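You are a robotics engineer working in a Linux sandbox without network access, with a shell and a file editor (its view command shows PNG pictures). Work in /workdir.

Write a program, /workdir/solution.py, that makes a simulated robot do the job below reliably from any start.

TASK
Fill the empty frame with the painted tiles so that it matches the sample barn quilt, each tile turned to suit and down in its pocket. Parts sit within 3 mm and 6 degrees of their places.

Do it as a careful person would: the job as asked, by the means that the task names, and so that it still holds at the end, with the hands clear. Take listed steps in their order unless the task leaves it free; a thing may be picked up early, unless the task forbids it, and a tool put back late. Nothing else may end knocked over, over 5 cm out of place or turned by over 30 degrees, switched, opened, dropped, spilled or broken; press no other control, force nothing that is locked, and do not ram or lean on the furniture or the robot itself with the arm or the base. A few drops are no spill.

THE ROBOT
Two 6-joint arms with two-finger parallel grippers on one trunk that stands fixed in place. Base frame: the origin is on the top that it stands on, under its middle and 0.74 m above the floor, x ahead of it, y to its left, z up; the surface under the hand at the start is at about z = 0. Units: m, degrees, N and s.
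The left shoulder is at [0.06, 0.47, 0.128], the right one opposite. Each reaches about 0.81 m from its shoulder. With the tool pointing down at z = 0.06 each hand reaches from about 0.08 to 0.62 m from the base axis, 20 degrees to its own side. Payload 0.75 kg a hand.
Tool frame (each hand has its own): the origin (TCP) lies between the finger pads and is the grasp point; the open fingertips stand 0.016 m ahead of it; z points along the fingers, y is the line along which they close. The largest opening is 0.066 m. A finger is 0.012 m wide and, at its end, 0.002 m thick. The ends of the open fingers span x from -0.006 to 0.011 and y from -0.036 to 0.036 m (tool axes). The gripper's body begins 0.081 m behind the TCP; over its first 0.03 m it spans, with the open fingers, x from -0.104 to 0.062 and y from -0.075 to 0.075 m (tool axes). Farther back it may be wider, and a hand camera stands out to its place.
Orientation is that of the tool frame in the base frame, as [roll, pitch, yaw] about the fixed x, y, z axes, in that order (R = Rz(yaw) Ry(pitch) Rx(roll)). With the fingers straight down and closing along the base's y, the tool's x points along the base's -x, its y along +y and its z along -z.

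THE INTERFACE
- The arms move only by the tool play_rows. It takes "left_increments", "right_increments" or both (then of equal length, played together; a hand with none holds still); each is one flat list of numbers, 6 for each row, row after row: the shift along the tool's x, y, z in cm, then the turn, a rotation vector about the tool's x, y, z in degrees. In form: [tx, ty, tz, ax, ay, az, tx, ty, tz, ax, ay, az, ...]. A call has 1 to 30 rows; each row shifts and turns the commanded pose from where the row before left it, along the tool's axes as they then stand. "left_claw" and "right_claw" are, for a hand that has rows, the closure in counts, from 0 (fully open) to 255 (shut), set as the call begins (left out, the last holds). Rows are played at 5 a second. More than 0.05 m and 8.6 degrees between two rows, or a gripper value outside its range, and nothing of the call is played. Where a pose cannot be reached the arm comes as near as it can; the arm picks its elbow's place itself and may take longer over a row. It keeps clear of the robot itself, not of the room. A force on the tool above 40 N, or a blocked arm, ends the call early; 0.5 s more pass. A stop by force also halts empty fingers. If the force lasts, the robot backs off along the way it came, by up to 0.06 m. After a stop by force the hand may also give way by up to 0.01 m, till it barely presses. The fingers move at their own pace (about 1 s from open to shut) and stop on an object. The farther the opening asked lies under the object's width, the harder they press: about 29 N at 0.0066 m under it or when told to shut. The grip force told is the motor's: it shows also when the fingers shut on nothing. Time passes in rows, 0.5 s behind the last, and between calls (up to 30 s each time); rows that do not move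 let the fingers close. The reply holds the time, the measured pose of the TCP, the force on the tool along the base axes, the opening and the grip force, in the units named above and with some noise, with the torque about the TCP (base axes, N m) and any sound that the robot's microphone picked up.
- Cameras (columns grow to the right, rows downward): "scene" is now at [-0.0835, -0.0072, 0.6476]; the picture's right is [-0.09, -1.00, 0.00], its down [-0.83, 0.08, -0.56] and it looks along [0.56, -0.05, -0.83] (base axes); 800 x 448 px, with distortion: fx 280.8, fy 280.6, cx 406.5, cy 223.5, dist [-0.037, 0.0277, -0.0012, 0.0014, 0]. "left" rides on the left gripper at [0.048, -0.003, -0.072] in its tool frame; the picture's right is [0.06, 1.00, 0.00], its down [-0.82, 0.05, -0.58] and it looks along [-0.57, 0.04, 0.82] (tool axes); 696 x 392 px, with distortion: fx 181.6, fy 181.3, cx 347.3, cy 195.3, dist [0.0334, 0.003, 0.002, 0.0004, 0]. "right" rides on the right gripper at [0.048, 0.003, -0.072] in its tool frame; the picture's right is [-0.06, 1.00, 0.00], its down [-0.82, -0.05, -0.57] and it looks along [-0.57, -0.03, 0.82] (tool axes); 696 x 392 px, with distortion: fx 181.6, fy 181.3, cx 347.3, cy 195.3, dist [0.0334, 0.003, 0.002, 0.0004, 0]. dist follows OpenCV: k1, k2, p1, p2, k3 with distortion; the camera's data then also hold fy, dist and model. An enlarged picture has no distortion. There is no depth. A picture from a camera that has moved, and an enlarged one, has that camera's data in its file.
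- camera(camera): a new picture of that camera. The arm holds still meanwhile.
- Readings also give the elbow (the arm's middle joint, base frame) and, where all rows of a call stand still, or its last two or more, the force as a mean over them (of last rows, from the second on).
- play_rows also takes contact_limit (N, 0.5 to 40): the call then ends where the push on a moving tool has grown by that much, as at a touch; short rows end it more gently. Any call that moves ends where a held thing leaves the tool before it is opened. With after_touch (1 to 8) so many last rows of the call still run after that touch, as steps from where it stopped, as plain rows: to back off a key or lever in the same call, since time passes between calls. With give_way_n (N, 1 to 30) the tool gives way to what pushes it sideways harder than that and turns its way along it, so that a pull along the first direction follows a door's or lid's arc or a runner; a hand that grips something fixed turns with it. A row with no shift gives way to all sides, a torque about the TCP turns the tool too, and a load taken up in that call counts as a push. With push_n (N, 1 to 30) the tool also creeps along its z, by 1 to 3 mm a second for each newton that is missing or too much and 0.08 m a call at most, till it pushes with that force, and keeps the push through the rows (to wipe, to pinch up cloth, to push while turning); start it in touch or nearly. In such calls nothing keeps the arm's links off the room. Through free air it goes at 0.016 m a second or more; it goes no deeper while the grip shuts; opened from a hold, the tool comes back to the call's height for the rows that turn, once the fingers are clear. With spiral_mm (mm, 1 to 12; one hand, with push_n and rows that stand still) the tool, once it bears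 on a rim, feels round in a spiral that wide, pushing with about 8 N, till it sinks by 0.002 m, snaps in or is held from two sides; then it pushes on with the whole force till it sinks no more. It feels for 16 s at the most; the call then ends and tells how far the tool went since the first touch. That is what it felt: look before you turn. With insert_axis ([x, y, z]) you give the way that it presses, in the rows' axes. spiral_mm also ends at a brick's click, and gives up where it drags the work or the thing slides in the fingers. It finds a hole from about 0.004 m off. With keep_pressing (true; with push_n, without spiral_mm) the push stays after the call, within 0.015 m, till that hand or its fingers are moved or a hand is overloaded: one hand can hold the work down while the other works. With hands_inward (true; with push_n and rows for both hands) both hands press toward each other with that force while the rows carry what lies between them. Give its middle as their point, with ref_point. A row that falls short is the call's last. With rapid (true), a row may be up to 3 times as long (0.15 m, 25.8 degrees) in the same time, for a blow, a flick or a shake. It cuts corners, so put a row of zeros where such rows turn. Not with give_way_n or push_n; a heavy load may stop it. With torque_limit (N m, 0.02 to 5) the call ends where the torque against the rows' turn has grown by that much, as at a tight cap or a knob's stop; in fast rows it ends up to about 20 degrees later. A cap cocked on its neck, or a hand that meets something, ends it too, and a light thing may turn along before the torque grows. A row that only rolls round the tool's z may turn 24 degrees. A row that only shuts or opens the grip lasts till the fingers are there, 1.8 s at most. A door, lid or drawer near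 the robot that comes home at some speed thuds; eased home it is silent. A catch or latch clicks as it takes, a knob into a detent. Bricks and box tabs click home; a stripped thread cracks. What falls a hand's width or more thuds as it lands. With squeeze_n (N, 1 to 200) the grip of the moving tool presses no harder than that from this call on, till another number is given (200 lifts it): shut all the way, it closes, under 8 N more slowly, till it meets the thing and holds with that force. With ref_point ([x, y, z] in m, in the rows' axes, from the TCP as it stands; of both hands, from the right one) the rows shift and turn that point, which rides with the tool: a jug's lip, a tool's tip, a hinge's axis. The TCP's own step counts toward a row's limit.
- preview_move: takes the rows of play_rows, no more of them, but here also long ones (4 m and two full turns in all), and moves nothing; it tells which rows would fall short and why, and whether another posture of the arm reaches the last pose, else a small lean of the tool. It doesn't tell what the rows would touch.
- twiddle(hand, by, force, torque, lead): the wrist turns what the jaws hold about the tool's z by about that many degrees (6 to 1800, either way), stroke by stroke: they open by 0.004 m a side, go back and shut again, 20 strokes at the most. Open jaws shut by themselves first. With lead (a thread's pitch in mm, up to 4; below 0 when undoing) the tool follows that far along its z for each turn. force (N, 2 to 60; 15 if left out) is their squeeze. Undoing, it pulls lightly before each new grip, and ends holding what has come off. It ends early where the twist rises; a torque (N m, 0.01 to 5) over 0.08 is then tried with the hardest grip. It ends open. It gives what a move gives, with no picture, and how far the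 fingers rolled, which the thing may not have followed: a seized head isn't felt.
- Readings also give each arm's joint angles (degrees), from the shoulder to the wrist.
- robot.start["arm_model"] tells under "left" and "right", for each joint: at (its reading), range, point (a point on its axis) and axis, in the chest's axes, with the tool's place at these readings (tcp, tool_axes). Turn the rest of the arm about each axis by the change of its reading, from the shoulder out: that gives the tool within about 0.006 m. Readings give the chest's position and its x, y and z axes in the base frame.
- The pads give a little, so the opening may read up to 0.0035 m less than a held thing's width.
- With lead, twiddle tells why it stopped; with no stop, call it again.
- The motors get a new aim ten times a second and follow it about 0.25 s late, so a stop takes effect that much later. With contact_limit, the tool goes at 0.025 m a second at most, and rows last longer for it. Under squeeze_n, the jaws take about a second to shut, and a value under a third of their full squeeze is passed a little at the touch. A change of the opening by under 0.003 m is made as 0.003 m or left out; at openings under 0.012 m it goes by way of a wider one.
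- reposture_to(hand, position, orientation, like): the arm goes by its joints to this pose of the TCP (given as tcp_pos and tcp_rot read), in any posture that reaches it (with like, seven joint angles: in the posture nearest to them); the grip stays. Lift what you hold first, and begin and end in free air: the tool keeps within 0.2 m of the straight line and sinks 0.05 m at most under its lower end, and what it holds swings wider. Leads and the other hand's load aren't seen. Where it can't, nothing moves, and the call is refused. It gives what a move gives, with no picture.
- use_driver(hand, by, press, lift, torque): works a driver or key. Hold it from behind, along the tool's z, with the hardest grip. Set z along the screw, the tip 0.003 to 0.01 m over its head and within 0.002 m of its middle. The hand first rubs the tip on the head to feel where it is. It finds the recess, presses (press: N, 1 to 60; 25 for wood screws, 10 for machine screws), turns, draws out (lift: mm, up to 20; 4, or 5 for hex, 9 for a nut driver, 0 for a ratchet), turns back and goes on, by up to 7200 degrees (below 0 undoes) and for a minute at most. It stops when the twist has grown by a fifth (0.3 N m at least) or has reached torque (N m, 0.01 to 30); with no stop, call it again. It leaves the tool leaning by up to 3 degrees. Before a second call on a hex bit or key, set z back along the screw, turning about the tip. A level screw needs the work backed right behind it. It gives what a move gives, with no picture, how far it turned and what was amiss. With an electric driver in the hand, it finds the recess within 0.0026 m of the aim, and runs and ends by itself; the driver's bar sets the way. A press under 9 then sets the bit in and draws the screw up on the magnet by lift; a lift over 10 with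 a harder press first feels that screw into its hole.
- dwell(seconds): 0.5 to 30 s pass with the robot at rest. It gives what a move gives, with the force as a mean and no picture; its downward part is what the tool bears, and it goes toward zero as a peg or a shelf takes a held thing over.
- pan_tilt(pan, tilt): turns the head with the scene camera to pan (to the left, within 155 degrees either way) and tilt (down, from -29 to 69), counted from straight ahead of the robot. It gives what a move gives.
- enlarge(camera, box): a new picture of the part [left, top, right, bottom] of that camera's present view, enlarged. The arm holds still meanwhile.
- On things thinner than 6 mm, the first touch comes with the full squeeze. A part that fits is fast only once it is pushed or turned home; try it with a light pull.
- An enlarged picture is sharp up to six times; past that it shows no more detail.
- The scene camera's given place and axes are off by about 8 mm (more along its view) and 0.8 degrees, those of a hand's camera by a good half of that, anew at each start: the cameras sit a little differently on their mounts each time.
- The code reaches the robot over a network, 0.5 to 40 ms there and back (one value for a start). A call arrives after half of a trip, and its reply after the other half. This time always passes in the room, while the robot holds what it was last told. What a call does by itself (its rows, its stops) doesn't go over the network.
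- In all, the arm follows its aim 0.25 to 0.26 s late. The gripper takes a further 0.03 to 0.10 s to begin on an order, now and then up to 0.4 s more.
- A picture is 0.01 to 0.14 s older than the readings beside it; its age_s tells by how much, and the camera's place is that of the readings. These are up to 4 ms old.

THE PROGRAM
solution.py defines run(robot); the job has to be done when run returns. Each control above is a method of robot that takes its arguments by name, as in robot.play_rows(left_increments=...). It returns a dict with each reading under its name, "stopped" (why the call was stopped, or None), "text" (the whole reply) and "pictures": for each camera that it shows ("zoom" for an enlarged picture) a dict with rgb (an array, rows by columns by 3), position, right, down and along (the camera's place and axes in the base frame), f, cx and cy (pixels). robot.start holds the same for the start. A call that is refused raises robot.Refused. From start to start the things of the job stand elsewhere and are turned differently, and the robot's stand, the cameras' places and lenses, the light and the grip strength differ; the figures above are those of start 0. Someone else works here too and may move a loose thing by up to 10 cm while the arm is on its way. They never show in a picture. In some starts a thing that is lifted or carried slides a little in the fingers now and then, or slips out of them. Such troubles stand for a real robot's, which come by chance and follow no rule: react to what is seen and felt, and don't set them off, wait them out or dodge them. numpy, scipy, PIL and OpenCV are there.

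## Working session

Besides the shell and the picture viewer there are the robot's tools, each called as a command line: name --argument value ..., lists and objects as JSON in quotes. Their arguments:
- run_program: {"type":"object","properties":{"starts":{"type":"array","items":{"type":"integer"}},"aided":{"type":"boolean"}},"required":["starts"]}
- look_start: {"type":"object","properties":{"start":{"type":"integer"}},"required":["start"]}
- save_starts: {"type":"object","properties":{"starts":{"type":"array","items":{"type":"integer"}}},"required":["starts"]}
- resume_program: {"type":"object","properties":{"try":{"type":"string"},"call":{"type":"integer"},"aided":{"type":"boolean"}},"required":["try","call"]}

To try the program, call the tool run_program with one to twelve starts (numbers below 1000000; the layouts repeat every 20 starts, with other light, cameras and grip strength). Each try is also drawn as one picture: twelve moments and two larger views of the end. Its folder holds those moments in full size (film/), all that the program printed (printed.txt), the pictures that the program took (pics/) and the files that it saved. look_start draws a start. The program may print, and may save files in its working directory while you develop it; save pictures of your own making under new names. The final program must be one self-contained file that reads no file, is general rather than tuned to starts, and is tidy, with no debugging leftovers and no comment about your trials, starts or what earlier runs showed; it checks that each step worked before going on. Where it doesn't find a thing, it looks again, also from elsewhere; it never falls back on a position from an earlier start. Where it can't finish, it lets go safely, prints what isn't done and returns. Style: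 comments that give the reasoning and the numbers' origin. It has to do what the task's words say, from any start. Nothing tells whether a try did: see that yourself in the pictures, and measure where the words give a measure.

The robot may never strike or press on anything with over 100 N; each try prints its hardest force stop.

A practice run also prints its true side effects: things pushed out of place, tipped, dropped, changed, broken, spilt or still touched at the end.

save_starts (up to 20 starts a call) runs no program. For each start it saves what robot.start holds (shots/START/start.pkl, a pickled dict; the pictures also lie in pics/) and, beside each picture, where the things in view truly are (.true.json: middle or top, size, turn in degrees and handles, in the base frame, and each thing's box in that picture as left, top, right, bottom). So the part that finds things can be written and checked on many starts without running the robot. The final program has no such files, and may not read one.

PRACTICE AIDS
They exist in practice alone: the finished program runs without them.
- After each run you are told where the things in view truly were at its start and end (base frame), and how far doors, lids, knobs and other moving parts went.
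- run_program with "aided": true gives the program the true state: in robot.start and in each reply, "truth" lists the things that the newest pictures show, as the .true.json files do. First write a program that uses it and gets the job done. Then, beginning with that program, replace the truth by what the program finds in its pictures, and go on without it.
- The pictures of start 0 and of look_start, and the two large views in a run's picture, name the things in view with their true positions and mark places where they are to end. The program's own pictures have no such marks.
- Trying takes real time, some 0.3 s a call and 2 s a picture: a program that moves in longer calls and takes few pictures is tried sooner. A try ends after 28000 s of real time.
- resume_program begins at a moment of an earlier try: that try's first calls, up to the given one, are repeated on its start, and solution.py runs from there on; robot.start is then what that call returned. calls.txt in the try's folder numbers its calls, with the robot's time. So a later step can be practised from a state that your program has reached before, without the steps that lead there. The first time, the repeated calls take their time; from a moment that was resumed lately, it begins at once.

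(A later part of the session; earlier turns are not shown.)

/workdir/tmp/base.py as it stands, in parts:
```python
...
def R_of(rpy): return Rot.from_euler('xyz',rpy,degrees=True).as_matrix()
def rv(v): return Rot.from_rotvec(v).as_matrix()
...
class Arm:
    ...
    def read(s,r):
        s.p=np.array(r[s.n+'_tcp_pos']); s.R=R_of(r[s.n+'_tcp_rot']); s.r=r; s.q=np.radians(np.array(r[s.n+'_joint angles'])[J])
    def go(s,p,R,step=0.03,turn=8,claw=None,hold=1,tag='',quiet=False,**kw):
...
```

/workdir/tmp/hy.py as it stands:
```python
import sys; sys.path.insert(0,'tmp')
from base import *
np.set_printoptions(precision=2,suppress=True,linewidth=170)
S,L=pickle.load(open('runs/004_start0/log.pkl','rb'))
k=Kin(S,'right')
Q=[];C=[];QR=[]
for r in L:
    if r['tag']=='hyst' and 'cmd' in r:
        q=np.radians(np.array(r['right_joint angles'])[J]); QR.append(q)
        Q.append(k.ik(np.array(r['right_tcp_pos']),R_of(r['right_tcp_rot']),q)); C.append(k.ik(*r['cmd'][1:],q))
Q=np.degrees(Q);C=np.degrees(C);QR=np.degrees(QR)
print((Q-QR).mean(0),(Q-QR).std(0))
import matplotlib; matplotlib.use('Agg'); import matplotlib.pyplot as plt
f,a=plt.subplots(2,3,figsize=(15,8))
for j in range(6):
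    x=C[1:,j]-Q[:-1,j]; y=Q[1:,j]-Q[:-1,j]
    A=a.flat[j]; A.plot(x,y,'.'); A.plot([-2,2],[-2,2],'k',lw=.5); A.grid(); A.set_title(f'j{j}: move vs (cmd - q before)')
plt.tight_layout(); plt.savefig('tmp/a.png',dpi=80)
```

```bash
cd /workdir; cat > tmp/plot.py <<'E'
import cv2,numpy as np
def scat(series,title='',W=480,H=380,lim=None):
    im=np.full((H,W,3),255,np.uint8)
    X=np.concatenate([s[0] for s in series]);Y=np.concatenate([s[1] for s in series])
    x0,x1,y0,y1=lim or (X.min(),X.max(),Y.min(),Y.max())
    dx=(x1-x0)*.05+1e-9;dy=(y1-y0)*.05+1e-9;x0-=dx;x1+=dx;y0-=dy;y1+=dy
    P=lambda x,y:(int((x-x0)/(x1-x0)*W),int(H-(y-y0)/(y1-y0)*H))
    def ticks(a,b):
        s=10**np.floor(np.log10((b-a)/4)); s*= 5 if (b-a)/s>20 else 2 if (b-a)/s>8 else 1
        return np.arange(np.ceil(a/s)*s,b,s)
    for t in ticks(x0,x1): cv2.line(im,P(t,y0),P(t,y1),(220,220,220) if abs(t)>1e-9 else (120,120,120)); cv2.putText(im,'%g'%round(t,4),(P(t,y0)[0],H-3),0,.4,(0,0,0))
    for t in ticks(y0,y1): cv2.line(im,P(x0,t),P(x1,t),(220,220,220) if abs(t)>1e-9 else (120,120,120)); cv2.putText(im,'%g'%round(t,4),(2,P(x0,t)[1]),0,.4,(0,0,0))
    for s,c in zip(series,[(200,0,0),(0,0,220),(0,150,0),(0,150,200),(150,0,150),(0,0,0)]*3):
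        for x,y in zip(*s): cv2.circle(im,P(x,y),2,c,-1)
    cv2.putText(im,title,(40,15),0,.5,(0,0,0)); cv2.rectangle(im,(0,0),(W-1,H-1),(0,0,0)); return im
def grid(ims,n,path):
    ims=list(ims)
    while len(ims)%n: ims.append(np.zeros_like(ims[0]))
    cv2.imwrite(path,np.vstack([np.hstack(ims[i:i+n]) for i in range(0,len(ims),n)]))
E
sed -i '/^import matplotlib/,$d' tmp/hy.py; cat >> tmp/hy.py <<'E'
from plot import *
grid([scat([(C[1:,j]-Q[:-1,j],Q[1:,j]-Q[:-1,j])],f'j{j}: move vs cmd-q') for j in range(6)],3,'tmp/a.png')
E
python3 tmp/hy.py
```

```text
[-0.01 -0.04  0.04  0.02 -0.03 -0.02] [0.03 0.03 0.04 0.04 0.05 0.05]
```

View /workdir/tmp/a.png

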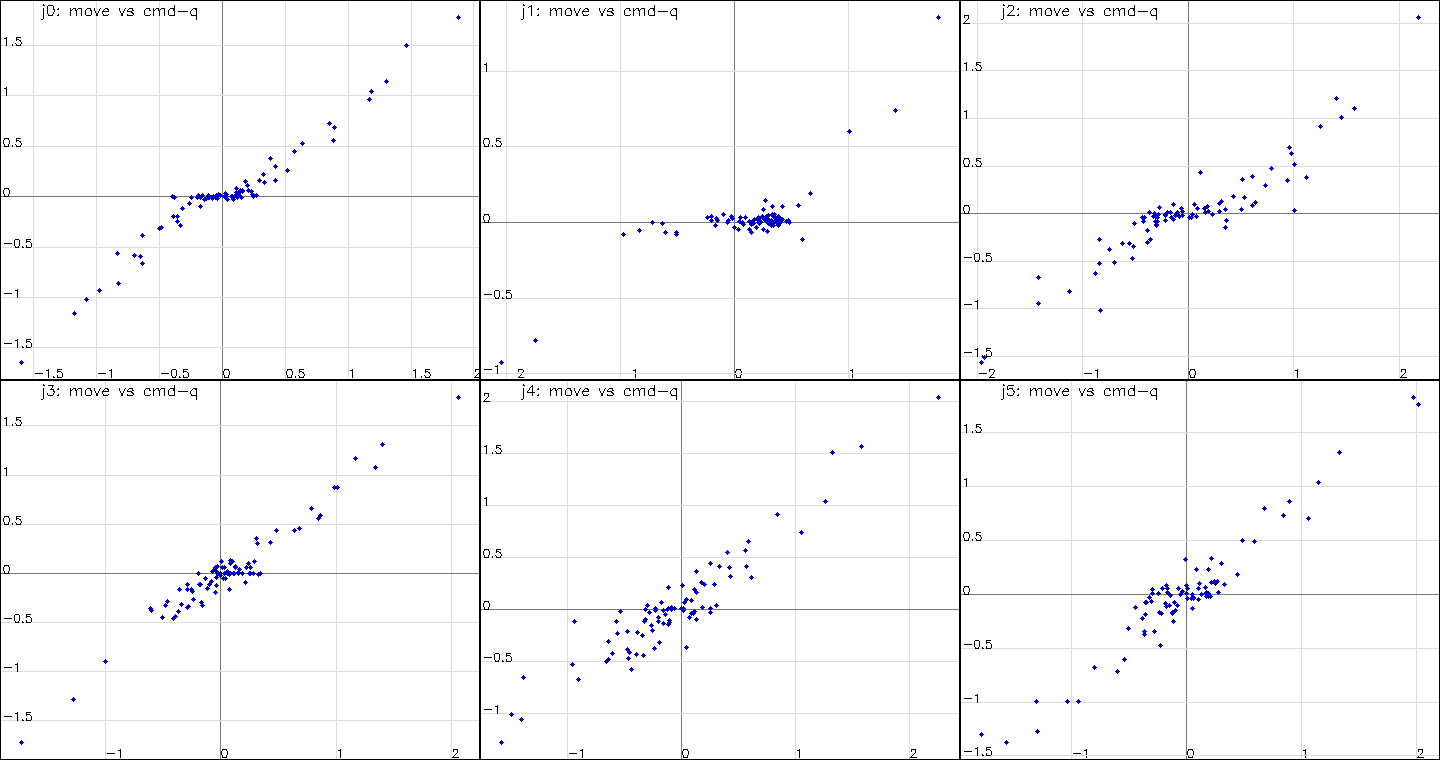

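```bash
cd /workdir; cat > tmp/col.py <<'E'
import cv2,numpy as np,json,sys
sys.path.insert(0,'tmp')
from plot import *
P={k:[] for k in ['pink','teal','blue','red','bg']}
crops=[]
for s in range(20):
    row=[]
    for cam in ['scene','left','right']:
        im=cv2.imread(f'shots/{s}/pics/000_{cam}.png'); hsv=cv2.cvtColor(im.astype(np.float32)/255,cv2.COLOR_BGR2HSV)
        m=np.ones(im.shape[:2],bool); best=None
        for t in json.load(open(f'shots/{s}/pics/000_{cam}.true.json'))['things']:
            l,tp,r,b=t['box']; m[max(tp-2,0):b+2,max(l-2,0):r+2]=0
            px=hsv[tp:b,l:r].reshape(-1,3); px=px[px[:,2]>0.25]
            P[t['name'].split()[0]].append(px[::7])
        if cam=='scene':
            px=hsv[170:330,230:560][m[170:330,230:560]]; P['bg'].append(px[px[:,2]>0.25][::60])
        else: row.append(cv2.resize(im,(348,196),interpolation=cv2.INTER_AREA))
    crops.append(row[s%2])
ims=[]
for k,v in P.items():
    v=np.vstack(v); v=v[np.random.permutation(len(v))[:5000]]
    im=scat([((v[:1,0]+30)%360-30,v[:1,1])],k,lim=(-30,330,0,1),W=580,H=300)
    for h,s_,vv in v:
        c=cv2.cvtColor(np.float32([[[h,s_,vv]]]),cv2.COLOR_HSV2BGR)[0,0]*235
        x=((h+30)%360-30+48)/396*580; y=300-(s_+.05)/1.1*300
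        cv2.circle(im,(int(x),int(y)),1,[int(a) for a in c],-1)
    ims.append(im)
grid(ims,3,'tmp/a.png')
grid(crops,5,'tmp/b.png')
E
python3 tmp/col.py
```

```text
Traceback (most recent call last):
  File "/workdir/tmp/col.py", line 12, in <module>
    l,tp,r,b=t['box']; m[max(tp-2,0):b+2,max(l-2,0):r+2]=0
             ~^^^^^^^
KeyError: 'box'
```

View /workdir/tmp/a.png

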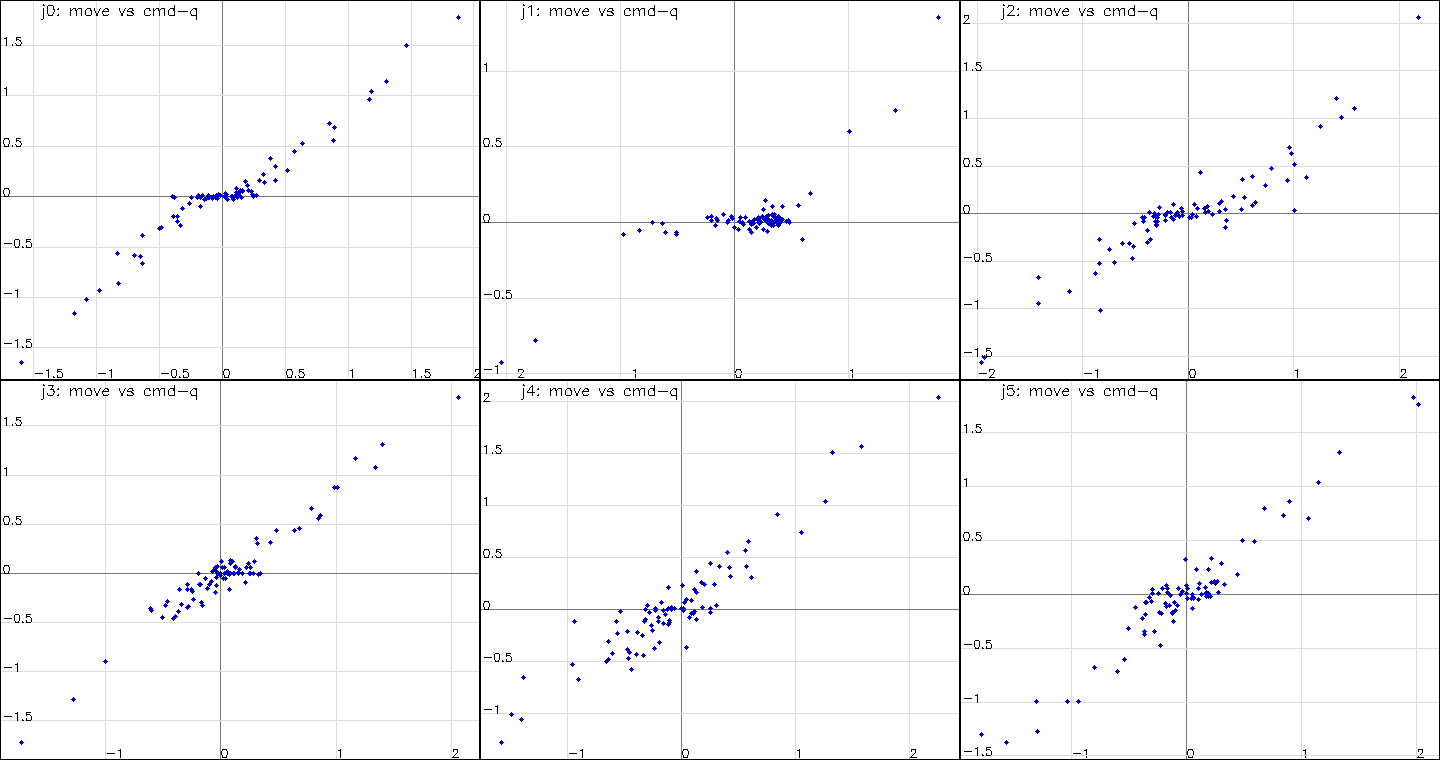

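View /workdir/tmp/b.png

```text
The path /workdir/tmp/b.png does not exist. Please provide a valid path.
```

```bash
cd /workdir; sed -i "s/            l,tp,r,b=t\['box'\]/            if 'box' not in t: continue\n            l,tp,r,b=t['box']/" tmp/col.py; python3 tmp/col.py
```

```text
(no output)
```

View /workdir/tmp/a.png

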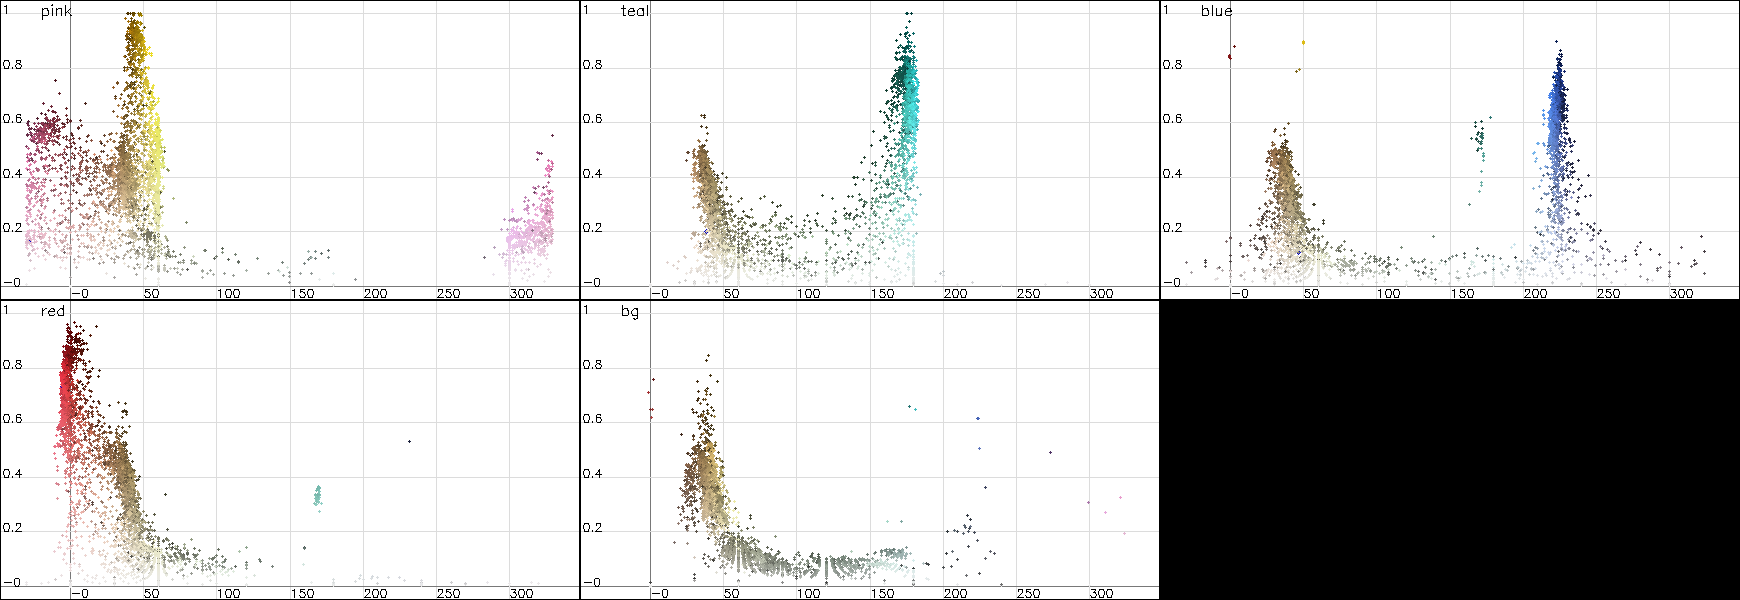

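View /workdir/tmp/b.png

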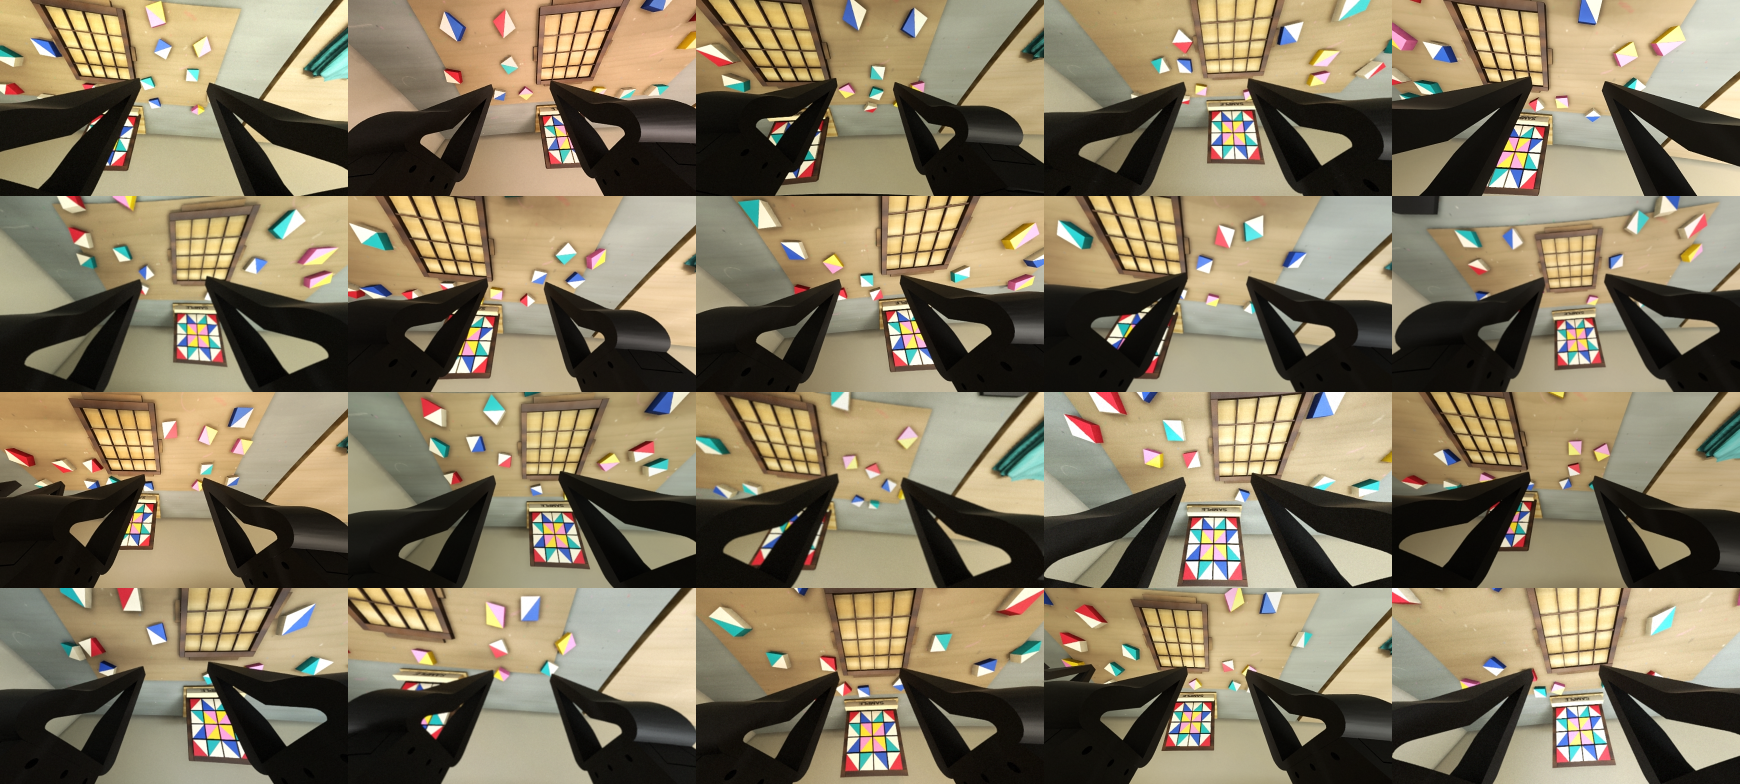

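```bash
cd /workdir; cat > tmp/cams.py <<'E'
import sys; sys.path.insert(0,'tmp')
from base import *
np.set_printoptions(precision=3,suppress=True,linewidth=200)
for s in range(20):
    d=pickle.load(open(f'shots/{s}/start.pkl','rb')); o=f'{s:2d} '
    for n in ('left','right'):
        p=d['pictures'][n]; R=R_of(d[n+'_tcp_rot'])
        o+=f"{p['f']:.0f} {p['rgb'].shape[1]} {R.T@(p['position']-d[n+'_tcp_pos'])} {R.T@p['along']} | "
    p=d['pictures']['scene']; o+=f"{p['f']:.0f} {p['position']} {d['head pan, tilt']} {d['arm_model']['left']['point'][1]}"
    print(o)
E
python3 tmp/cams.py; python3 -c "
import cv2,numpy as np,pickle
S,L=pickle.load(open('runs/004_start0/log.pkl','rb'))
a=[r['pictures']['zoom']['rgb'] for r in L if r['tag']=='claw' and 'cam' in r]+[L[-1]['pictures']['zoom']['rgb']]
print([x.shape for x in a])
a=[(255*(x[:388,:696]/255)**0.6).astype(np.uint8)[...,::-1] for x in a]
cv2.imwrite('tmp/a.png',np.vstack([np.hstack(a[:2]),np.hstack(a[2:])]))"
```

```text
 0 182 696 [ 0.047 -0.003 -0.072] [-0.574  0.036  0.818] | 182 696 [ 0.047  0.002 -0.072] [-0.573 -0.033  0.819] | 281 [-0.084 -0.007  0.648] [-5.4, 56.1] [0.06, 0.47, 0.0]
 1 182 696 [ 0.048 -0.003 -0.072] [-0.574  0.035  0.818] | 182 696 [ 0.048  0.002 -0.071] [-0.573 -0.034  0.819] | 296 [-0.075 -0.009  0.659] [-5.9, 48.2] [0.06, 0.47, 0.0]
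 2 182 696 [ 0.048 -0.002 -0.072] [-0.574  0.035  0.818] | 182 696 [ 0.047  0.004 -0.072] [-0.574 -0.034  0.818] | 330 [-0.081 -0.015  0.652] [-10.8, 52.6] [0.06, 0.47, 0.0]
 3 182 696 [ 0.047 -0.002 -0.072] [-0.575  0.032  0.818] | 182 696 [ 0.047  0.003 -0.071] [-0.574 -0.036  0.818] | 273 [-0.093 -0.013  0.639] [-11.3, 62.5] [0.06, 0.47, 0.0]
 4 182 696 [ 0.048 -0.003 -0.072] [-0.575  0.034  0.818] | 182 696 [ 0.048  0.003 -0.071] [-0.575 -0.034  0.818] | 324 [-0.086 -0.005  0.645] [-4.2, 57.8] [0.06, 0.47, 0.0]
 5 182 696 [ 0.048 -0.003 -0.072] [-0.573  0.034  0.819] | 182 696 [ 0.048  0.003 -0.072] [-0.573 -0.034  0.819] | 316 [-0.097 -0.007  0.635] [-6.2, 66.5] [0.06, 0.47, 0.0]
 6 182 696 [ 0.047 -0.002 -0.072] [-0.573  0.034  0.819] | 182 696 [ 0.047  0.004 -0.071] [-0.574 -0.034  0.818] | 291 [-0.079  0.001  0.652] [0.8, 52.7] [0.06, 0.47, 0.0]
 7 182 696 [ 0.047 -0.004 -0.072] [-0.576  0.035  0.817] | 182 696 [ 0.048  0.003 -0.071] [-0.575 -0.034  0.817] | 383 [-0.083 -0.004  0.648] [-2.7, 55.7] [0.06, 0.47, 0.0]
 8 182 696 [ 0.047 -0.003 -0.072] [-0.574  0.034  0.818] | 182 696 [ 0.048  0.002 -0.072] [-0.574 -0.035  0.818] | 329 [-0.086 -0.021  0.648] [-15.8, 55.6] [0.06, 0.47, 0.0]
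 9 182 696 [ 0.048 -0.003 -0.072] [-0.573  0.036  0.819] | 182 696 [ 0.048  0.003 -0.072] [-0.572 -0.034  0.819] | 273 [-0.075  0.018  0.661] [11.7, 46.7] [0.06, 0.47, 0.0]
10 182 696 [ 0.048 -0.003 -0.072] [-0.575  0.036  0.818] | 182 696 [ 0.048  0.003 -0.072] [-0.575 -0.033  0.818] | 372 [-0.083 -0.004  0.648] [-3.4, 55.7] [0.06, 0.47, 0.0]
11 182 696 [ 0.048 -0.003 -0.072] [-0.575  0.034  0.818] | 182 696 [ 0.048  0.003 -0.072] [-0.575 -0.035  0.817] | 307 [-0.085 -0.001  0.645] [-1.0, 57.7] [0.06, 0.47, 0.0]
12 182 696 [ 0.047 -0.003 -0.072] [-0.574  0.035  0.818] | 182 696 [ 0.048  0.002 -0.072] [-0.574 -0.034  0.818] | 306 [-0.078 -0.017  0.656] [-11.4, 50.3] [0.06, 0.47, 0.0]
13 182 696 [ 0.047 -0.003 -0.072] [-0.574  0.033  0.818] | 182 696 [ 0.047  0.002 -0.072] [-0.573 -0.036  0.819] | 316 [-0.092 -0.005  0.639] [-4.0, 63.2] [0.06, 0.47, 0.0]
14 182 696 [ 0.047 -0.003 -0.071] [-0.573  0.036  0.818] | 182 696 [ 0.047  0.002 -0.072] [-0.573 -0.033  0.819] | 318 [-0.084 -0.016  0.649] [-12.0, 54.9] [0.06, 0.47, 0.0]
15 182 696 [ 0.047 -0.002 -0.072] [-0.573  0.034  0.819] | 182 696 [ 0.047  0.003 -0.072] [-0.573 -0.035  0.819] | 321 [-0.085  0.004  0.646] [2.8, 57.4] [0.06, 0.47, 0.0]
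16 182 696 [ 0.047 -0.003 -0.072] [-0.573  0.034  0.819] | 182 696 [ 0.047  0.003 -0.072] [-0.573 -0.035  0.819] | 326 [-0.092 -0.005  0.639] [-4.3, 63.1] [0.06, 0.47, 0.0]
17 182 696 [ 0.048 -0.002 -0.072] [-0.575  0.035  0.817] | 182 696 [ 0.047  0.003 -0.072] [-0.575 -0.035  0.818] | 297 [-0.084 -0.023  0.651] [-16.9, 53.5] [0.06, 0.47, 0.0]
18 182 696 [ 0.048 -0.004 -0.072] [-0.574  0.033  0.818] | 182 696 [ 0.048  0.002 -0.071] [-0.573 -0.034  0.819] | 360 [-0.085  0.005  0.646] [4.1, 57.5] [0.06, 0.47, 0.0]
19 182 696 [ 0.047 -0.004 -0.072] [-0.574  0.035  0.818] | 182 696 [ 0.048  0.002 -0.072] [-0.573 -0.033  0.819] | 292 [-0.078 -0.018  0.656] [-12.2, 50.0] [0.06, 0.47, 0.0]
[(390, 696, 3), (390, 696, 3), (390, 696, 3), (390, 696, 3), (390, 696, 3)]Traceback (most recent call last):
  File "<string>", line 7, in <module>
    cv2.imwrite('tmp/a.png',np.vstack([np.hstack(a[:2]),np.hstack(a[2:])]))
                            ~~~~~~~~~^^^^^^^^^^^^^^^^^^^^^^^^^^^^^^^^^^^^^
    return _nx.concatenate(arrs, 0, dtype=dtype, casting=casting)
           ~~~~~~~~~~~~~~~^^^^^^^^^^^^^^^^^^^^^^^^^^^^^^^^^^^^^^^
ValueError: all the input array dimensions except for the concatenation axis must match exactly, but along dimension 1, the array at index 0 has size 1392 and the array at index 1 has size 2088
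```

View /workdir/tmp/a.png

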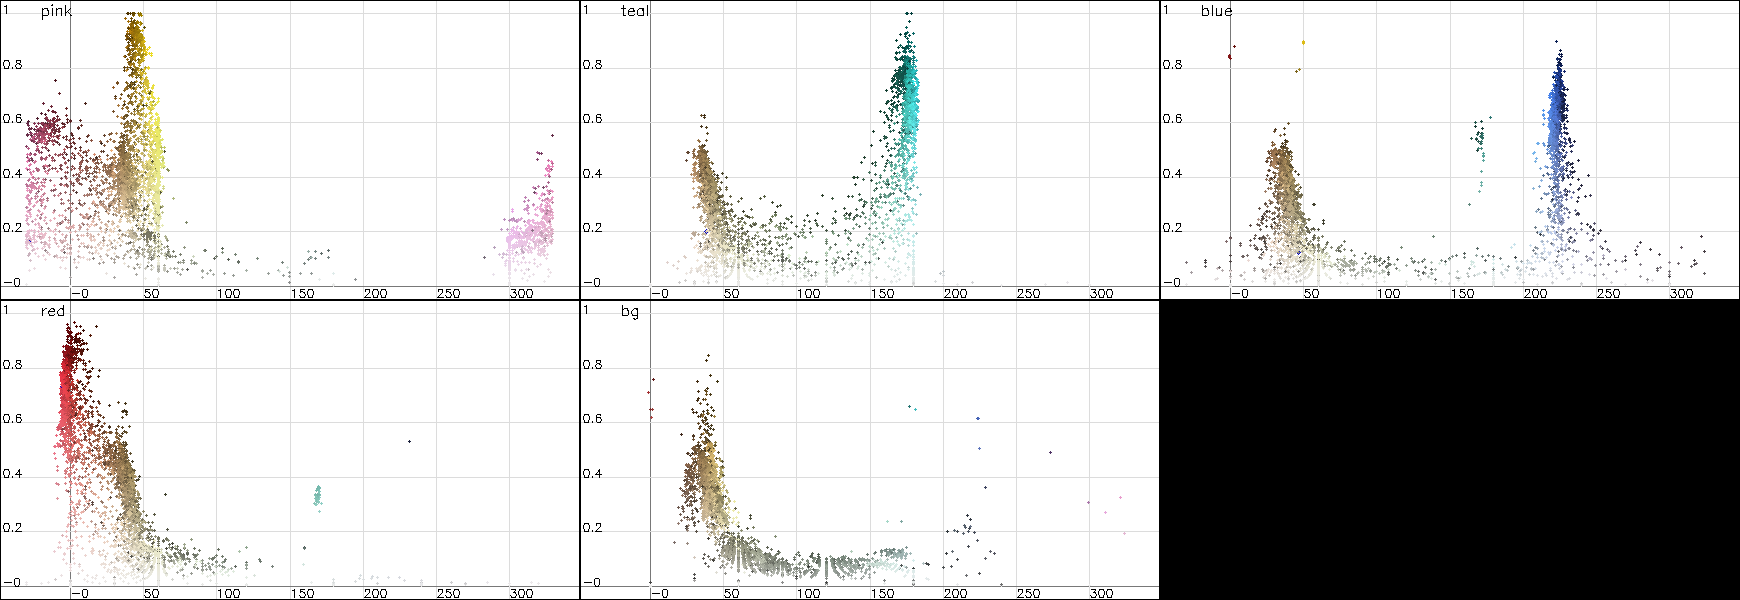

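```bash
cd /workdir; python3 -c "
import cv2,numpy as np,pickle
S,L=pickle.load(open('runs/004_start0/log.pkl','rb'))
Z=[r['pictures']['zoom'] for r in L if r['tag']=='claw' and 'cam' in r]
print([(z['f'],z['cx'],z['cy']) for z in Z])
a=[z['rgb'] for z in Z[:3]]+[L[-1]['pictures']['zoom']['rgb']]
a=[(255*(x/255)**0.6).astype(np.uint8)[...,::-1] for x in a]
cv2.imwrite('tmp/a.png',np.vstack([np.hstack(a[:2]),np.hstack(a[2:])]))"
```

```text
[(745.2, 317.2, 308.5), (745.2, 317.2, 308.5), (745.2, 317.2, 308.5), (745.2, 317.2, 308.5)]
```

View /workdir/tmp/a.png

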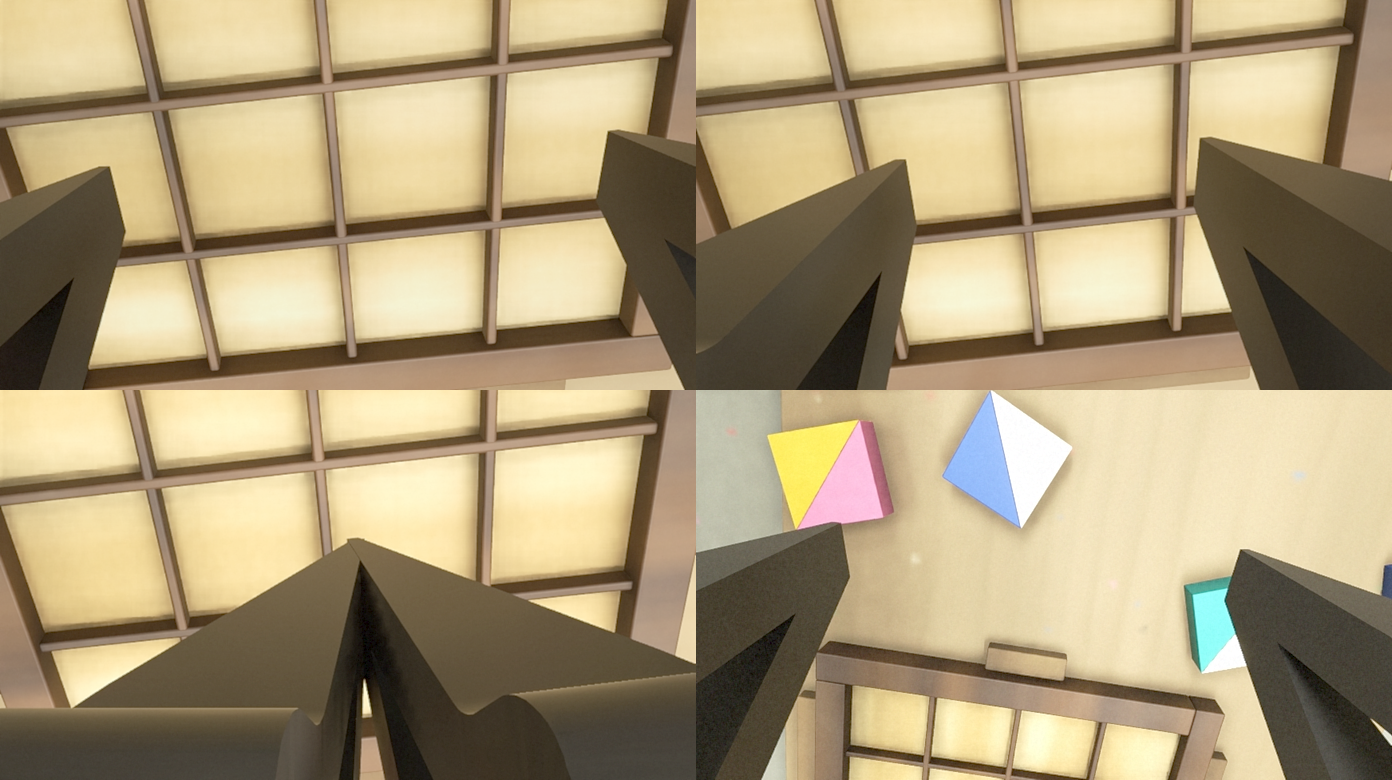

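```bash
cd /workdir; mkdir -p src; cat > tmp/cal0.py <<'E'
import sys; sys.path.insert(0,'tmp')
from base import *
import cv2
from scipy.optimize import least_squares
np.set_printoptions(precision=2,suppress=True,linewidth=200)
def pose(R,t):
    T=np.eye(4);T[:3,:3]=R;T[:3,3]=t;return T
def campose(p):
    u,_,v=np.linalg.svd(np.column_stack([p['right'],p['down'],p['along']])); return pose(u@v,p['position'])
def proj(p,X):
    x=X[:,0]/X[:,2];y=X[:,1]/X[:,2]
    if 'dist' in p:
        k1,k2,p1,p2,k3=p['dist'];r=x*x+y*y;s=1+r*(k1+r*(k2+r*k3))
        x,y=x*s+2*p1*x*y+p2*(r+2*x*x),y*s+p1*(r+2*y*y)+2*p2*x*y
    return np.column_stack([p['f']*x+p['cx'],p.get('fy',p['f'])*y+p['cy']])
def app(T,X): return X@T[:3,:3].T+T[:3,3]
def ex(v): return pose(rv(v[3:]),v[:3])
PITCH=0.045
def edges(g):
    # g: half pocket, divider top, rim top, rim inner half, rim outer half, foot ; floor z=0
    h,zd,zr,ri,ro,zf=g; P=[];D=[];O=[];K=[]
    for i in range(4):
        for j in range(4):
            c=np.array([(i-1.5)*PITCH,(j-1.5)*PITCH,0])
            for n in np.array([[1,0,0],[-1,0,0],[0,1,0],[0,-1,0.]]):
                d=np.array([-n[1],n[0],0]); rim=c@n>0.06
                for s in (-.012,-.006,0,.006,.012):
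                    b=c+n*((ri-1.5*PITCH) if rim else h)+d*s
                    P+=[b,b+[0,0,zr if rim else zd]];D+=[d,d];O+=[-n,-n];K+=[0,1]
    for n in np.array([[1,0,0],[-1,0,0],[0,1,0],[0,-1,0.]]):
        d=np.array([-n[1],n[0],0])
        for s in (-.098,-.09,-.082,.082,.09,.098)+((-.07,-.06,-.05,-.04,.04,.05,.06,.07) if n[1] else ()):
            b=n*ro+d*s; P+=[b+[0,0,zf],b+[0,0,zr]];D+=[d,d];O+=[n,n];K+=[0,1]
    return map(np.array,(P,D,O,K))
def measure(p,T,g,reach):
    P,D,O,K=edges(g); eye=np.linalg.inv(T)[:3,3]
    facing=((eye-P)*O).sum(1)>0; ok=facing==(K==0)
    X=app(T,P); ok&=X[:,2]>0.02
    uv=proj(p,X); t=proj(p,app(T,P+D*1e-3))-uv; t/=np.linalg.norm(t,axis=1)[:,None]; n=t[:,::-1]*[1,-1]
    n*=np.sign(((proj(p,app(T,P+O*1e-3))-uv)*n).sum(1))[:,None]
    H,W=p['rgb'].shape[:2]; ok&=(uv[:,0]>8)&(uv[:,0]<W-8)&(uv[:,1]>8)&(uv[:,1]<H-8)
    if 'lum' not in p:
        p['lum']=cv2.GaussianBlur(p['rgb'][...,:2].mean(2).astype(np.float32),(0,0),0.6)
        c=p['rgb'].astype(np.float32); dark=((c.max(2)<70)&(c[...,0]<1.3*c[...,1]+2)).astype(np.uint8)
        p['mask']=cv2.dilate(cv2.morphologyEx(dark,cv2.MORPH_OPEN,np.ones((7,7))),np.ones((13,13)))
    I=np.where(ok)[0]; I=I[p['mask'][uv[I,1].astype(int),uv[I,0].astype(int)]==0]
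    s=np.arange(-reach-1,reach+1.01,.25); G=uv[I,None]+n[I,None]*s[:,None]
    pr=sum(cv2.remap(p['lum'],(G+t[I,None]*k).astype(np.float32),None,cv2.INTER_CUBIC) for k in (-1,0,1))/3
    gr=pr[:,4:]-pr[:,:-4]; s=s[2:-2]; k=gr[:,1:-1].argmax(1)+1; a=np.arange(len(I))
    y0,y1,y2=gr[a,k-1],gr[a,k],gr[a,k+1]; off=s[k]+.25*np.clip((y0-y2)/(2*(y0-2*y1+y2)-1e-6),-1,1)
    good=(y1>12)&(k>1)&(k<len(s)-2)
    I=I[good]; return I,uv[I]+n[I]*off[good,None],n[I]
def fit(p,T,g,reaches):
    P=list(edges(g))[0]
    for reach in reaches:
        I,m,n=measure(p,T,g,reach)
        r=least_squares(lambda v:np.r_[((proj(p,app(T@ex(v),P[I]))-m)*n).sum(1),v/np.array([.02]*3+[.1]*3)],np.zeros(6),loss='cauchy',f_scale=reach/4,x_scale=[.001]*3+[.01]*3)
        T=T@ex(r.x)
    return T,len(I),np.median(np.abs(r.fun))
if __name__=='__main__':
    S,L=pickle.load(open('runs/004_start0/log.pkl','rb'))
    F=pose(np.eye(3),[0.311,-0.073,0.014]); g=np.array([.021,.006,.012,.0885,.102,-.005])
    V=[]
    for r in L:
        if 'cam' in r and r['tag']!='finger':
            p=list(r['pictures'].values())[0]; T0=np.linalg.inv(campose(p))@F; z=p['f']/180
            best=max((fit(p,T0@ex(np.r_[dx,dy,0,0,0,0]),g,np.array([8,6,4,3,2])*z**.7) for dx,dy in ((0,0),(.01,0),(-.01,0),(0,.01),(0,-.01))),key=lambda a:a[1]/(a[2]+.3))
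            V.append([r,p,best[0]])
    U=[v for v in V if v[0]['tag'] in('yawz','claw','yaw')]
    for it in range(3):
        M=[measure(p,T,g,3) for r,p,T in U]
        def res(x):
            P=list(edges(x[:6]))[0]
            return np.concatenate([((proj(p,app(T@ex(x[7+6*i:13+6*i]),P[I]))-m)*n).sum(1)+x[6] for i,((r,p,T),(I,m,n)) in enumerate(zip(U,M))])
        o=least_squares(res,np.r_[g,0,np.zeros(6*len(U))],loss='cauchy',f_scale=.4,x_scale='jac',max_nfev=12)
        g=o.x[:6]; print(g*1000,o.x[6],np.median(abs(o.fun)))
        for i,u in enumerate(U): u[2]=u[2]@ex(o.x[7+6*i:13+6*i])
    out=[]
    for r,p,T in V:
        T,n,e=fit(p,T,g,[3,2,2]); C=F@np.linalg.inv(T); C0=campose(p); n_=r['cam']
        tool=pose(R_of(r[n_+'_tcp_rot']),r[n_+'_tcp_pos']); Dl=C@np.linalg.inv(C0)
        out.append((n_,r['tag'],tool,C,C0,r[n_+'_joint angles']))
        print(n_,r['tag'],n,round(e,2),'tcp',tool[:3,3]*100,'dcam',(C-C0)[:3,3]*1000,'dtcp',((Dl@tool)-tool)[:3,3]*1000,'rot',np.degrees(Rot.from_matrix(Dl[:3,:3]).as_rotvec()))
    pickle.dump(out,open('tmp/cal0.pkl','wb'))
E
time python3 tmp/cal0.py
```

```text
[ 20.96   6.49  10.58  88.09 103.19  -5.  ] -0.027488136345456958 0.10854130223584846Traceback (most recent call last):
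  File "/workdir/tmp/cal0.py", line 71, in <module>
    M=[measure(p,T,g,3) for r,p,T in U]
       ~~~~~~~^^^^^^^^^
  File "/workdir/tmp/cal0.py", line 48, in measure
    pr=sum(cv2.remap(p['lum'],(G+t[I,None]*k).astype(np.float32),None,cv2.INTER_CUBIC) for k in (-1,0,1))/3
       ~~~^^^^^^^^^^^^^^^^^^^^^^^^^^^^^^^^^^^^^^^^^^^^^^^^^^^^^^^^^^^^^^^^^^^^^^^^^^^^^^^^^^^^^^^^^^^^^^^
  File "/workdir/tmp/cal0.py", line 48, in <genexpr>
    pr=sum(cv2.remap(p['lum'],(G+t[I,None]*k).astype(np.float32),None,cv2.INTER_CUBIC) for k in (-1,0,1))/3
           ~~~~~~~~~^^^^^^^^^^^^^^^^^^^^^^^^^^^^^^^^^^^^^^^^^^^^^^^^^^^^^^^^^^^^^^^^^^
cv2.error: OpenCV(4.12.0) /io/opencv/modules/imgproc/src/imgwarp.cpp:1703: error: (-215:Assertion failed) !_map1.empty() in function 'remap'


real	0m17.282s
user	0m18.423s
sys	0m0.286s
```

```bash
cd /workdir; python3 - <<'E'
s=open('tmp/cal0.py').read()
s=s.replace("    s=np.arange(-reach-1","    if len(I)==0: return I,uv[I],n[I]\n    s=np.arange(-reach-1")
s=s.replace("            V.append([r,p,best[0]])","""            if 'dist' not in p: best=fit(p,T0@np.linalg.inv(V[-1][3])@V[-1][2],g,[8,6,4,3,2])
            V.append([r,p,best[0],T0])""")
s=s.replace("for r,p,T in U","for r,p,T,_ in U").replace("((r,p,T),(I","((r,p,T,_),(I").replace("for r,p,T in V","for r,p,T,_ in V")
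s=s.replace("in enumerate(zip(U,M))])","in enumerate(zip(U,M))]+[x[7:]*10,(x[:6]-g)*10])")
s=s.replace("        print(n_,r['tag']","        if r['tag']!='hyst' or len(out)%3==0: print(n_,r['tag']")
open('tmp/cal0.py','w').write(s)
E
time python3 tmp/cal0.py
```

```text
[ 20.96   6.37   9.97  88.09 103.56  -5.  ] -0.014319341268689837 0.10043843962710416
[ 20.96   6.37   9.96  88.09 103.57  -5.  ] -0.008514005019806469 0.09957275682087441
[ 20.96   6.37   9.95  88.09 103.58  -5.  ] -0.007216054643529493 0.10045148464234493Traceback (most recent call last):
  File "/workdir/tmp/cal0.py", line 83, in <module>
    tool=pose(R_of(r[n_+'_tcp_rot']),r[n_+'_tcp_pos']); Dl=C@np.linalg.inv(C0)
                   ~^^^^^^^^^^^^^^^
KeyError: 'right_tcp_rot'

real	0m19.862s
user	0m22.748s
sys	0m0.156s
```

```bash
cd /workdir; python3 - <<'E'
s=open('tmp/cal0.py').read()
s=s.replace("    for r in L:\n        if 'cam' in r","    for r in L:\n        if 'cmd' in r: last=r\n        else:\n            for k_ in last: r.setdefault(k_,last[k_])\n        if 'cam' in r")
open('tmp/cal0.py','w').write(s)
import pickle
S,L=pickle.load(open('runs/004_start0/log.pkl','rb'))
print([r for r in L if 'cam' in r][0].keys())
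E
time python3 tmp/cal0.py
```

```text
dict_keys(['stopped', 'text', 'taken', 'pictures', 'tag', 'cam'])
[ 20.96   6.37   9.97  88.09 103.56  -5.  ] -0.014319341268689837 0.10043843962710416
[ 20.96   6.37   9.96  88.09 103.57  -5.  ] -0.008514005019806469 0.09957275682087441
[ 20.96   6.37   9.95  88.09 103.58  -5.  ] -0.007216054643529493 0.10045148464234493
right hyst 261 0.11 tcp [31.43 -7.68  8.29] dcam [-12.95   1.05   8.27] dtcp [-12.97   3.11   8.23] rot [ 3.04 -0.01 -2.07]
right hyst 258 0.14 tcp [30.39 -8.44  5.66] dcam [-13.16   1.36   7.66] dtcp [-13.3    3.48   7.43] rot [ 3.06 -0.02 -2.11]
right hyst 243 0.1 tcp [31.45 -8.97  5.81] dcam [-13.32   1.19   7.83] dtcp [-13.44   3.28   7.58] rot [ 3.06 -0.08 -2.13]
right hyst 254 0.13 tcp [30.54 -7.56  6.28] dcam [-12.99   1.44   7.75] dtcp [-13.04   3.54   7.72] rot [ 3.09  0.04 -2.08]
right hyst 274 0.13 tcp [30.03 -7.23  6.84] dcam [-13.06   1.59   7.91] dtcp [-13.18   3.62   7.82] rot [ 3.03  0.08 -2.09]
right hyst 254 0.09 tcp [31.15 -6.41  7.46] dcam [-13.16   1.52   8.06] dtcp [-13.21   3.46   8.1 ] rot [ 3.07  0.11 -2.02]
right hyst 280 0.12 tcp [30.15 -6.28  8.51] dcam [-13.25   1.24   8.28] dtcp [-13.27   3.19   8.37] rot [ 3.    0.13 -2.07]
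right hyst 280 0.11 tcp [30.83 -6.09  8.82] dcam [-13.15   1.2    8.01] dtcp [-13.09   3.24   8.18] rot [ 3.05  0.09 -2.06]
right hyst 273 0.13 tcp [29.9  -8.31  6.53] dcam [-12.93   1.39   8.02] dtcp [-13.04   3.54   7.81] rot [ 2.92 -0.08 -2.23]
right hyst 280 0.14 tcp [29.84 -7.83  6.94] dcam [-12.49   1.5    7.85] dtcp [-12.59   3.62   7.72] rot [ 2.95  0.01 -2.15]
right yaw 273 0.12 tcp [31.01 -8.07  7.96] dcam [-13.     1.1    8.23] dtcp [-13.06   3.29   8.11] rot [ 3.04 -0.02 -2.08]
right yawz 170 0.09 tcp [31.01 -8.07  7.96] dcam [-12.52   0.83   8.37] dtcp [-12.96   3.05   8.02] rot [ 3.08  0.26 -2.12]
right yaw 270 0.1 tcp [31.1  -8.06  8.34] dcam [-8.74  1.46  6.12] dtcp [-7.63  4.28  8.11] rot [ 3.01  0.28 -2.07]
right yawz 178 0.12 tcp [31.1  -8.06  8.34] dcam [-8.41  1.37  6.09] dtcp [-7.43  4.1   7.98] rot [ 2.94  0.39 -2.09]
right yaw 265 0.11 tcp [31.08 -8.04  8.34] dcam [-6.46  5.5   6.01] dtcp [-5.54  9.52  8.22] rot [ 2.62  0.54 -2.07]
right yawz 184 0.09 tcp [31.08 -8.04  8.34] dcam [-6.48  5.84  6.12] dtcp [-5.44  9.63  8.14] rot [ 2.43  0.44 -2.07]
right yaw 104 0.15 tcp [31.02 -8.03  8.4 ] dcam [-9.5  -5.4   8.33] dtcp [-9.59 -0.83  8.69] rot [ 2.26  0.21 -2.07]
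right yawz 75 0.08 tcp [31.02 -8.03  8.4 ] dcam [-9.49 -6.91  7.93] dtcp [-9.52 -2.3   8.26] rot [ 2.28  0.17 -2.09]
right yaw 255 0.11 tcp [30.98 -8.04  8.44] dcam [-7.01  3.24  5.97] dtcp [-5.87  6.67  8.36] rot [ 2.84  0.49 -2.06]
right yawz 186 0.09 tcp [30.98 -8.04  8.44] dcam [-6.95  3.75  6.03] dtcp [-5.74  6.9   8.22] rot [ 2.61  0.45 -2.1 ]
right yaw 275 0.11 tcp [30.95 -8.02  8.51] dcam [-12.99   0.87   8.39] dtcp [-13.     3.08   8.33] rot [ 3.08 -0.04 -2.05]
right yawz 181 0.09 tcp [30.95 -8.02  8.51] dcam [-12.43   0.6    8.53] dtcp [-12.83   2.83   8.22] rot [ 3.11  0.27 -2.09]
right yaw 272 0.1 tcp [31.03 -7.95  8.55] dcam [-15.6    6.95  10.41] dtcp [-16.76  10.23   8.38] rot [ 2.47 -0.37 -2.02]
right yawz 174 0.08 tcp [31.03 -7.95  8.55] dcam [-15.73   6.46  10.44] dtcp [-16.95  10.07   8.22] rot [ 2.73 -0.35 -2.08]
right yaw 288 0.12 tcp [31.04 -7.94  8.56] dcam [-15.44   3.71   9.95] dtcp [-16.31   6.13   8.43] rot [ 2.79 -0.31 -2.08]
right yawz 179 0.14 tcp [31.04 -7.94  8.56] dcam [-15.68   3.52   9.89] dtcp [-16.57   6.04   8.31] rot [ 2.88 -0.29 -2.09]
right claw 94 0.09 tcp [30.91 -8.03 13.09] dcam [-16.87   0.38   9.8 ] dtcp [-17.29   2.77   9.43] rot [ 3.1   0.26 -1.89]
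right claw 77 0.08 tcp [31.03 -7.94 13.34] dcam [-17.24   0.23   9.6 ] dtcp [-17.61   2.66   9.28] rot [ 3.13  0.23 -1.88]
right claw 69 0.06 tcp [30.99 -7.97 13.5 ] dcam [-16.64   0.23   9.8 ] dtcp [-17.16   2.66   9.39] rot [ 3.14  0.36 -1.9 ]
right claw 90 0.09 tcp [31.   -7.93 13.57] dcam [-17.08   0.22   9.69] dtcp [-17.53   2.65   9.33] rot [ 3.14  0.3  -1.89]
right pos 227 0.15 tcp [24.72 -2.29  9.08] dcam [-14.51   2.95   8.79] dtcp [-15.14   4.93   8.34] rot [ 2.87  0.46 -1.96]
right pos 200 0.09 tcp [38.09 -2.07  9.32] dcam [-10.74   1.25   8.26] dtcp [-11.01   3.55   8.03] rot [ 2.97  0.18 -1.72]
right pos 183 0.09 tcp [ 38.09 -14.75   8.33] dcam [-10.6   -1.56   6.81] dtcp [-9.88  0.63  7.22] rot [ 3.14 -0.63 -2.15]
right pos 239 0.17 tcp [ 25.05 -14.85   8.68] dcam [-14.42  -0.03   7.78] dtcp [-14.49   2.12   7.68] rot [ 3.15  0.01 -2.19]
right pos 293 0.21 tcp [ 24.91 -14.94  19.24] dcam [-13.22   2.12  11.95] dtcp [-13.88   3.92  11.47] rot [ 2.57  0.47 -1.79]
right pos 187 0.17 tcp [ 30.01 -29.62  11.8 ] dcam [-12.92  -3.7    7.21] dtcp [-11.65  -2.01   8.02] rot [ 2.83 -1.06 -2.25]
right pos 201 0.13 tcp [ 29.9  -20.09   8.15] dcam [-13.27  -1.64   6.4 ] dtcp [-12.46   0.38   6.89] rot [ 3.12 -0.68 -2.3 ]
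left pos 237 0.15 tcp [25.1  -1.93  8.83] dcam [-2.69  7.31 -1.87] dtcp [-6.32  7.48 -4.12] rot [-1.24  2.77  2.2 ]
left pos 139 0.25 tcp [24.94  5.03  8.22] dcam [-3.38  7.94 -2.26] dtcp [-6.95  8.29 -4.42] rot [-1.3   2.65  2.58]
left pos 185 0.17 tcp [35.98  3.29  9.  ] dcam [-0.47  8.71 -2.39] dtcp [-4.12  7.94 -4.68] rot [-1.89  2.78  2.07]
left pos 162 0.25 tcp [30.05 14.81 11.43] dcam [-4.8   8.4  -2.88] dtcp [-7.98  8.41 -4.84] rot [-1.77  2.35  2.89]
left pos 299 0.14 tcp [29.88  5.21 20.08] dcam [-2.51  9.72  0.25] dtcp [-6.06  8.89 -1.99] rot [-1.6   2.76  1.52]
real	0m23.052s
user	0m26.081s
sys	0m0.257s
```

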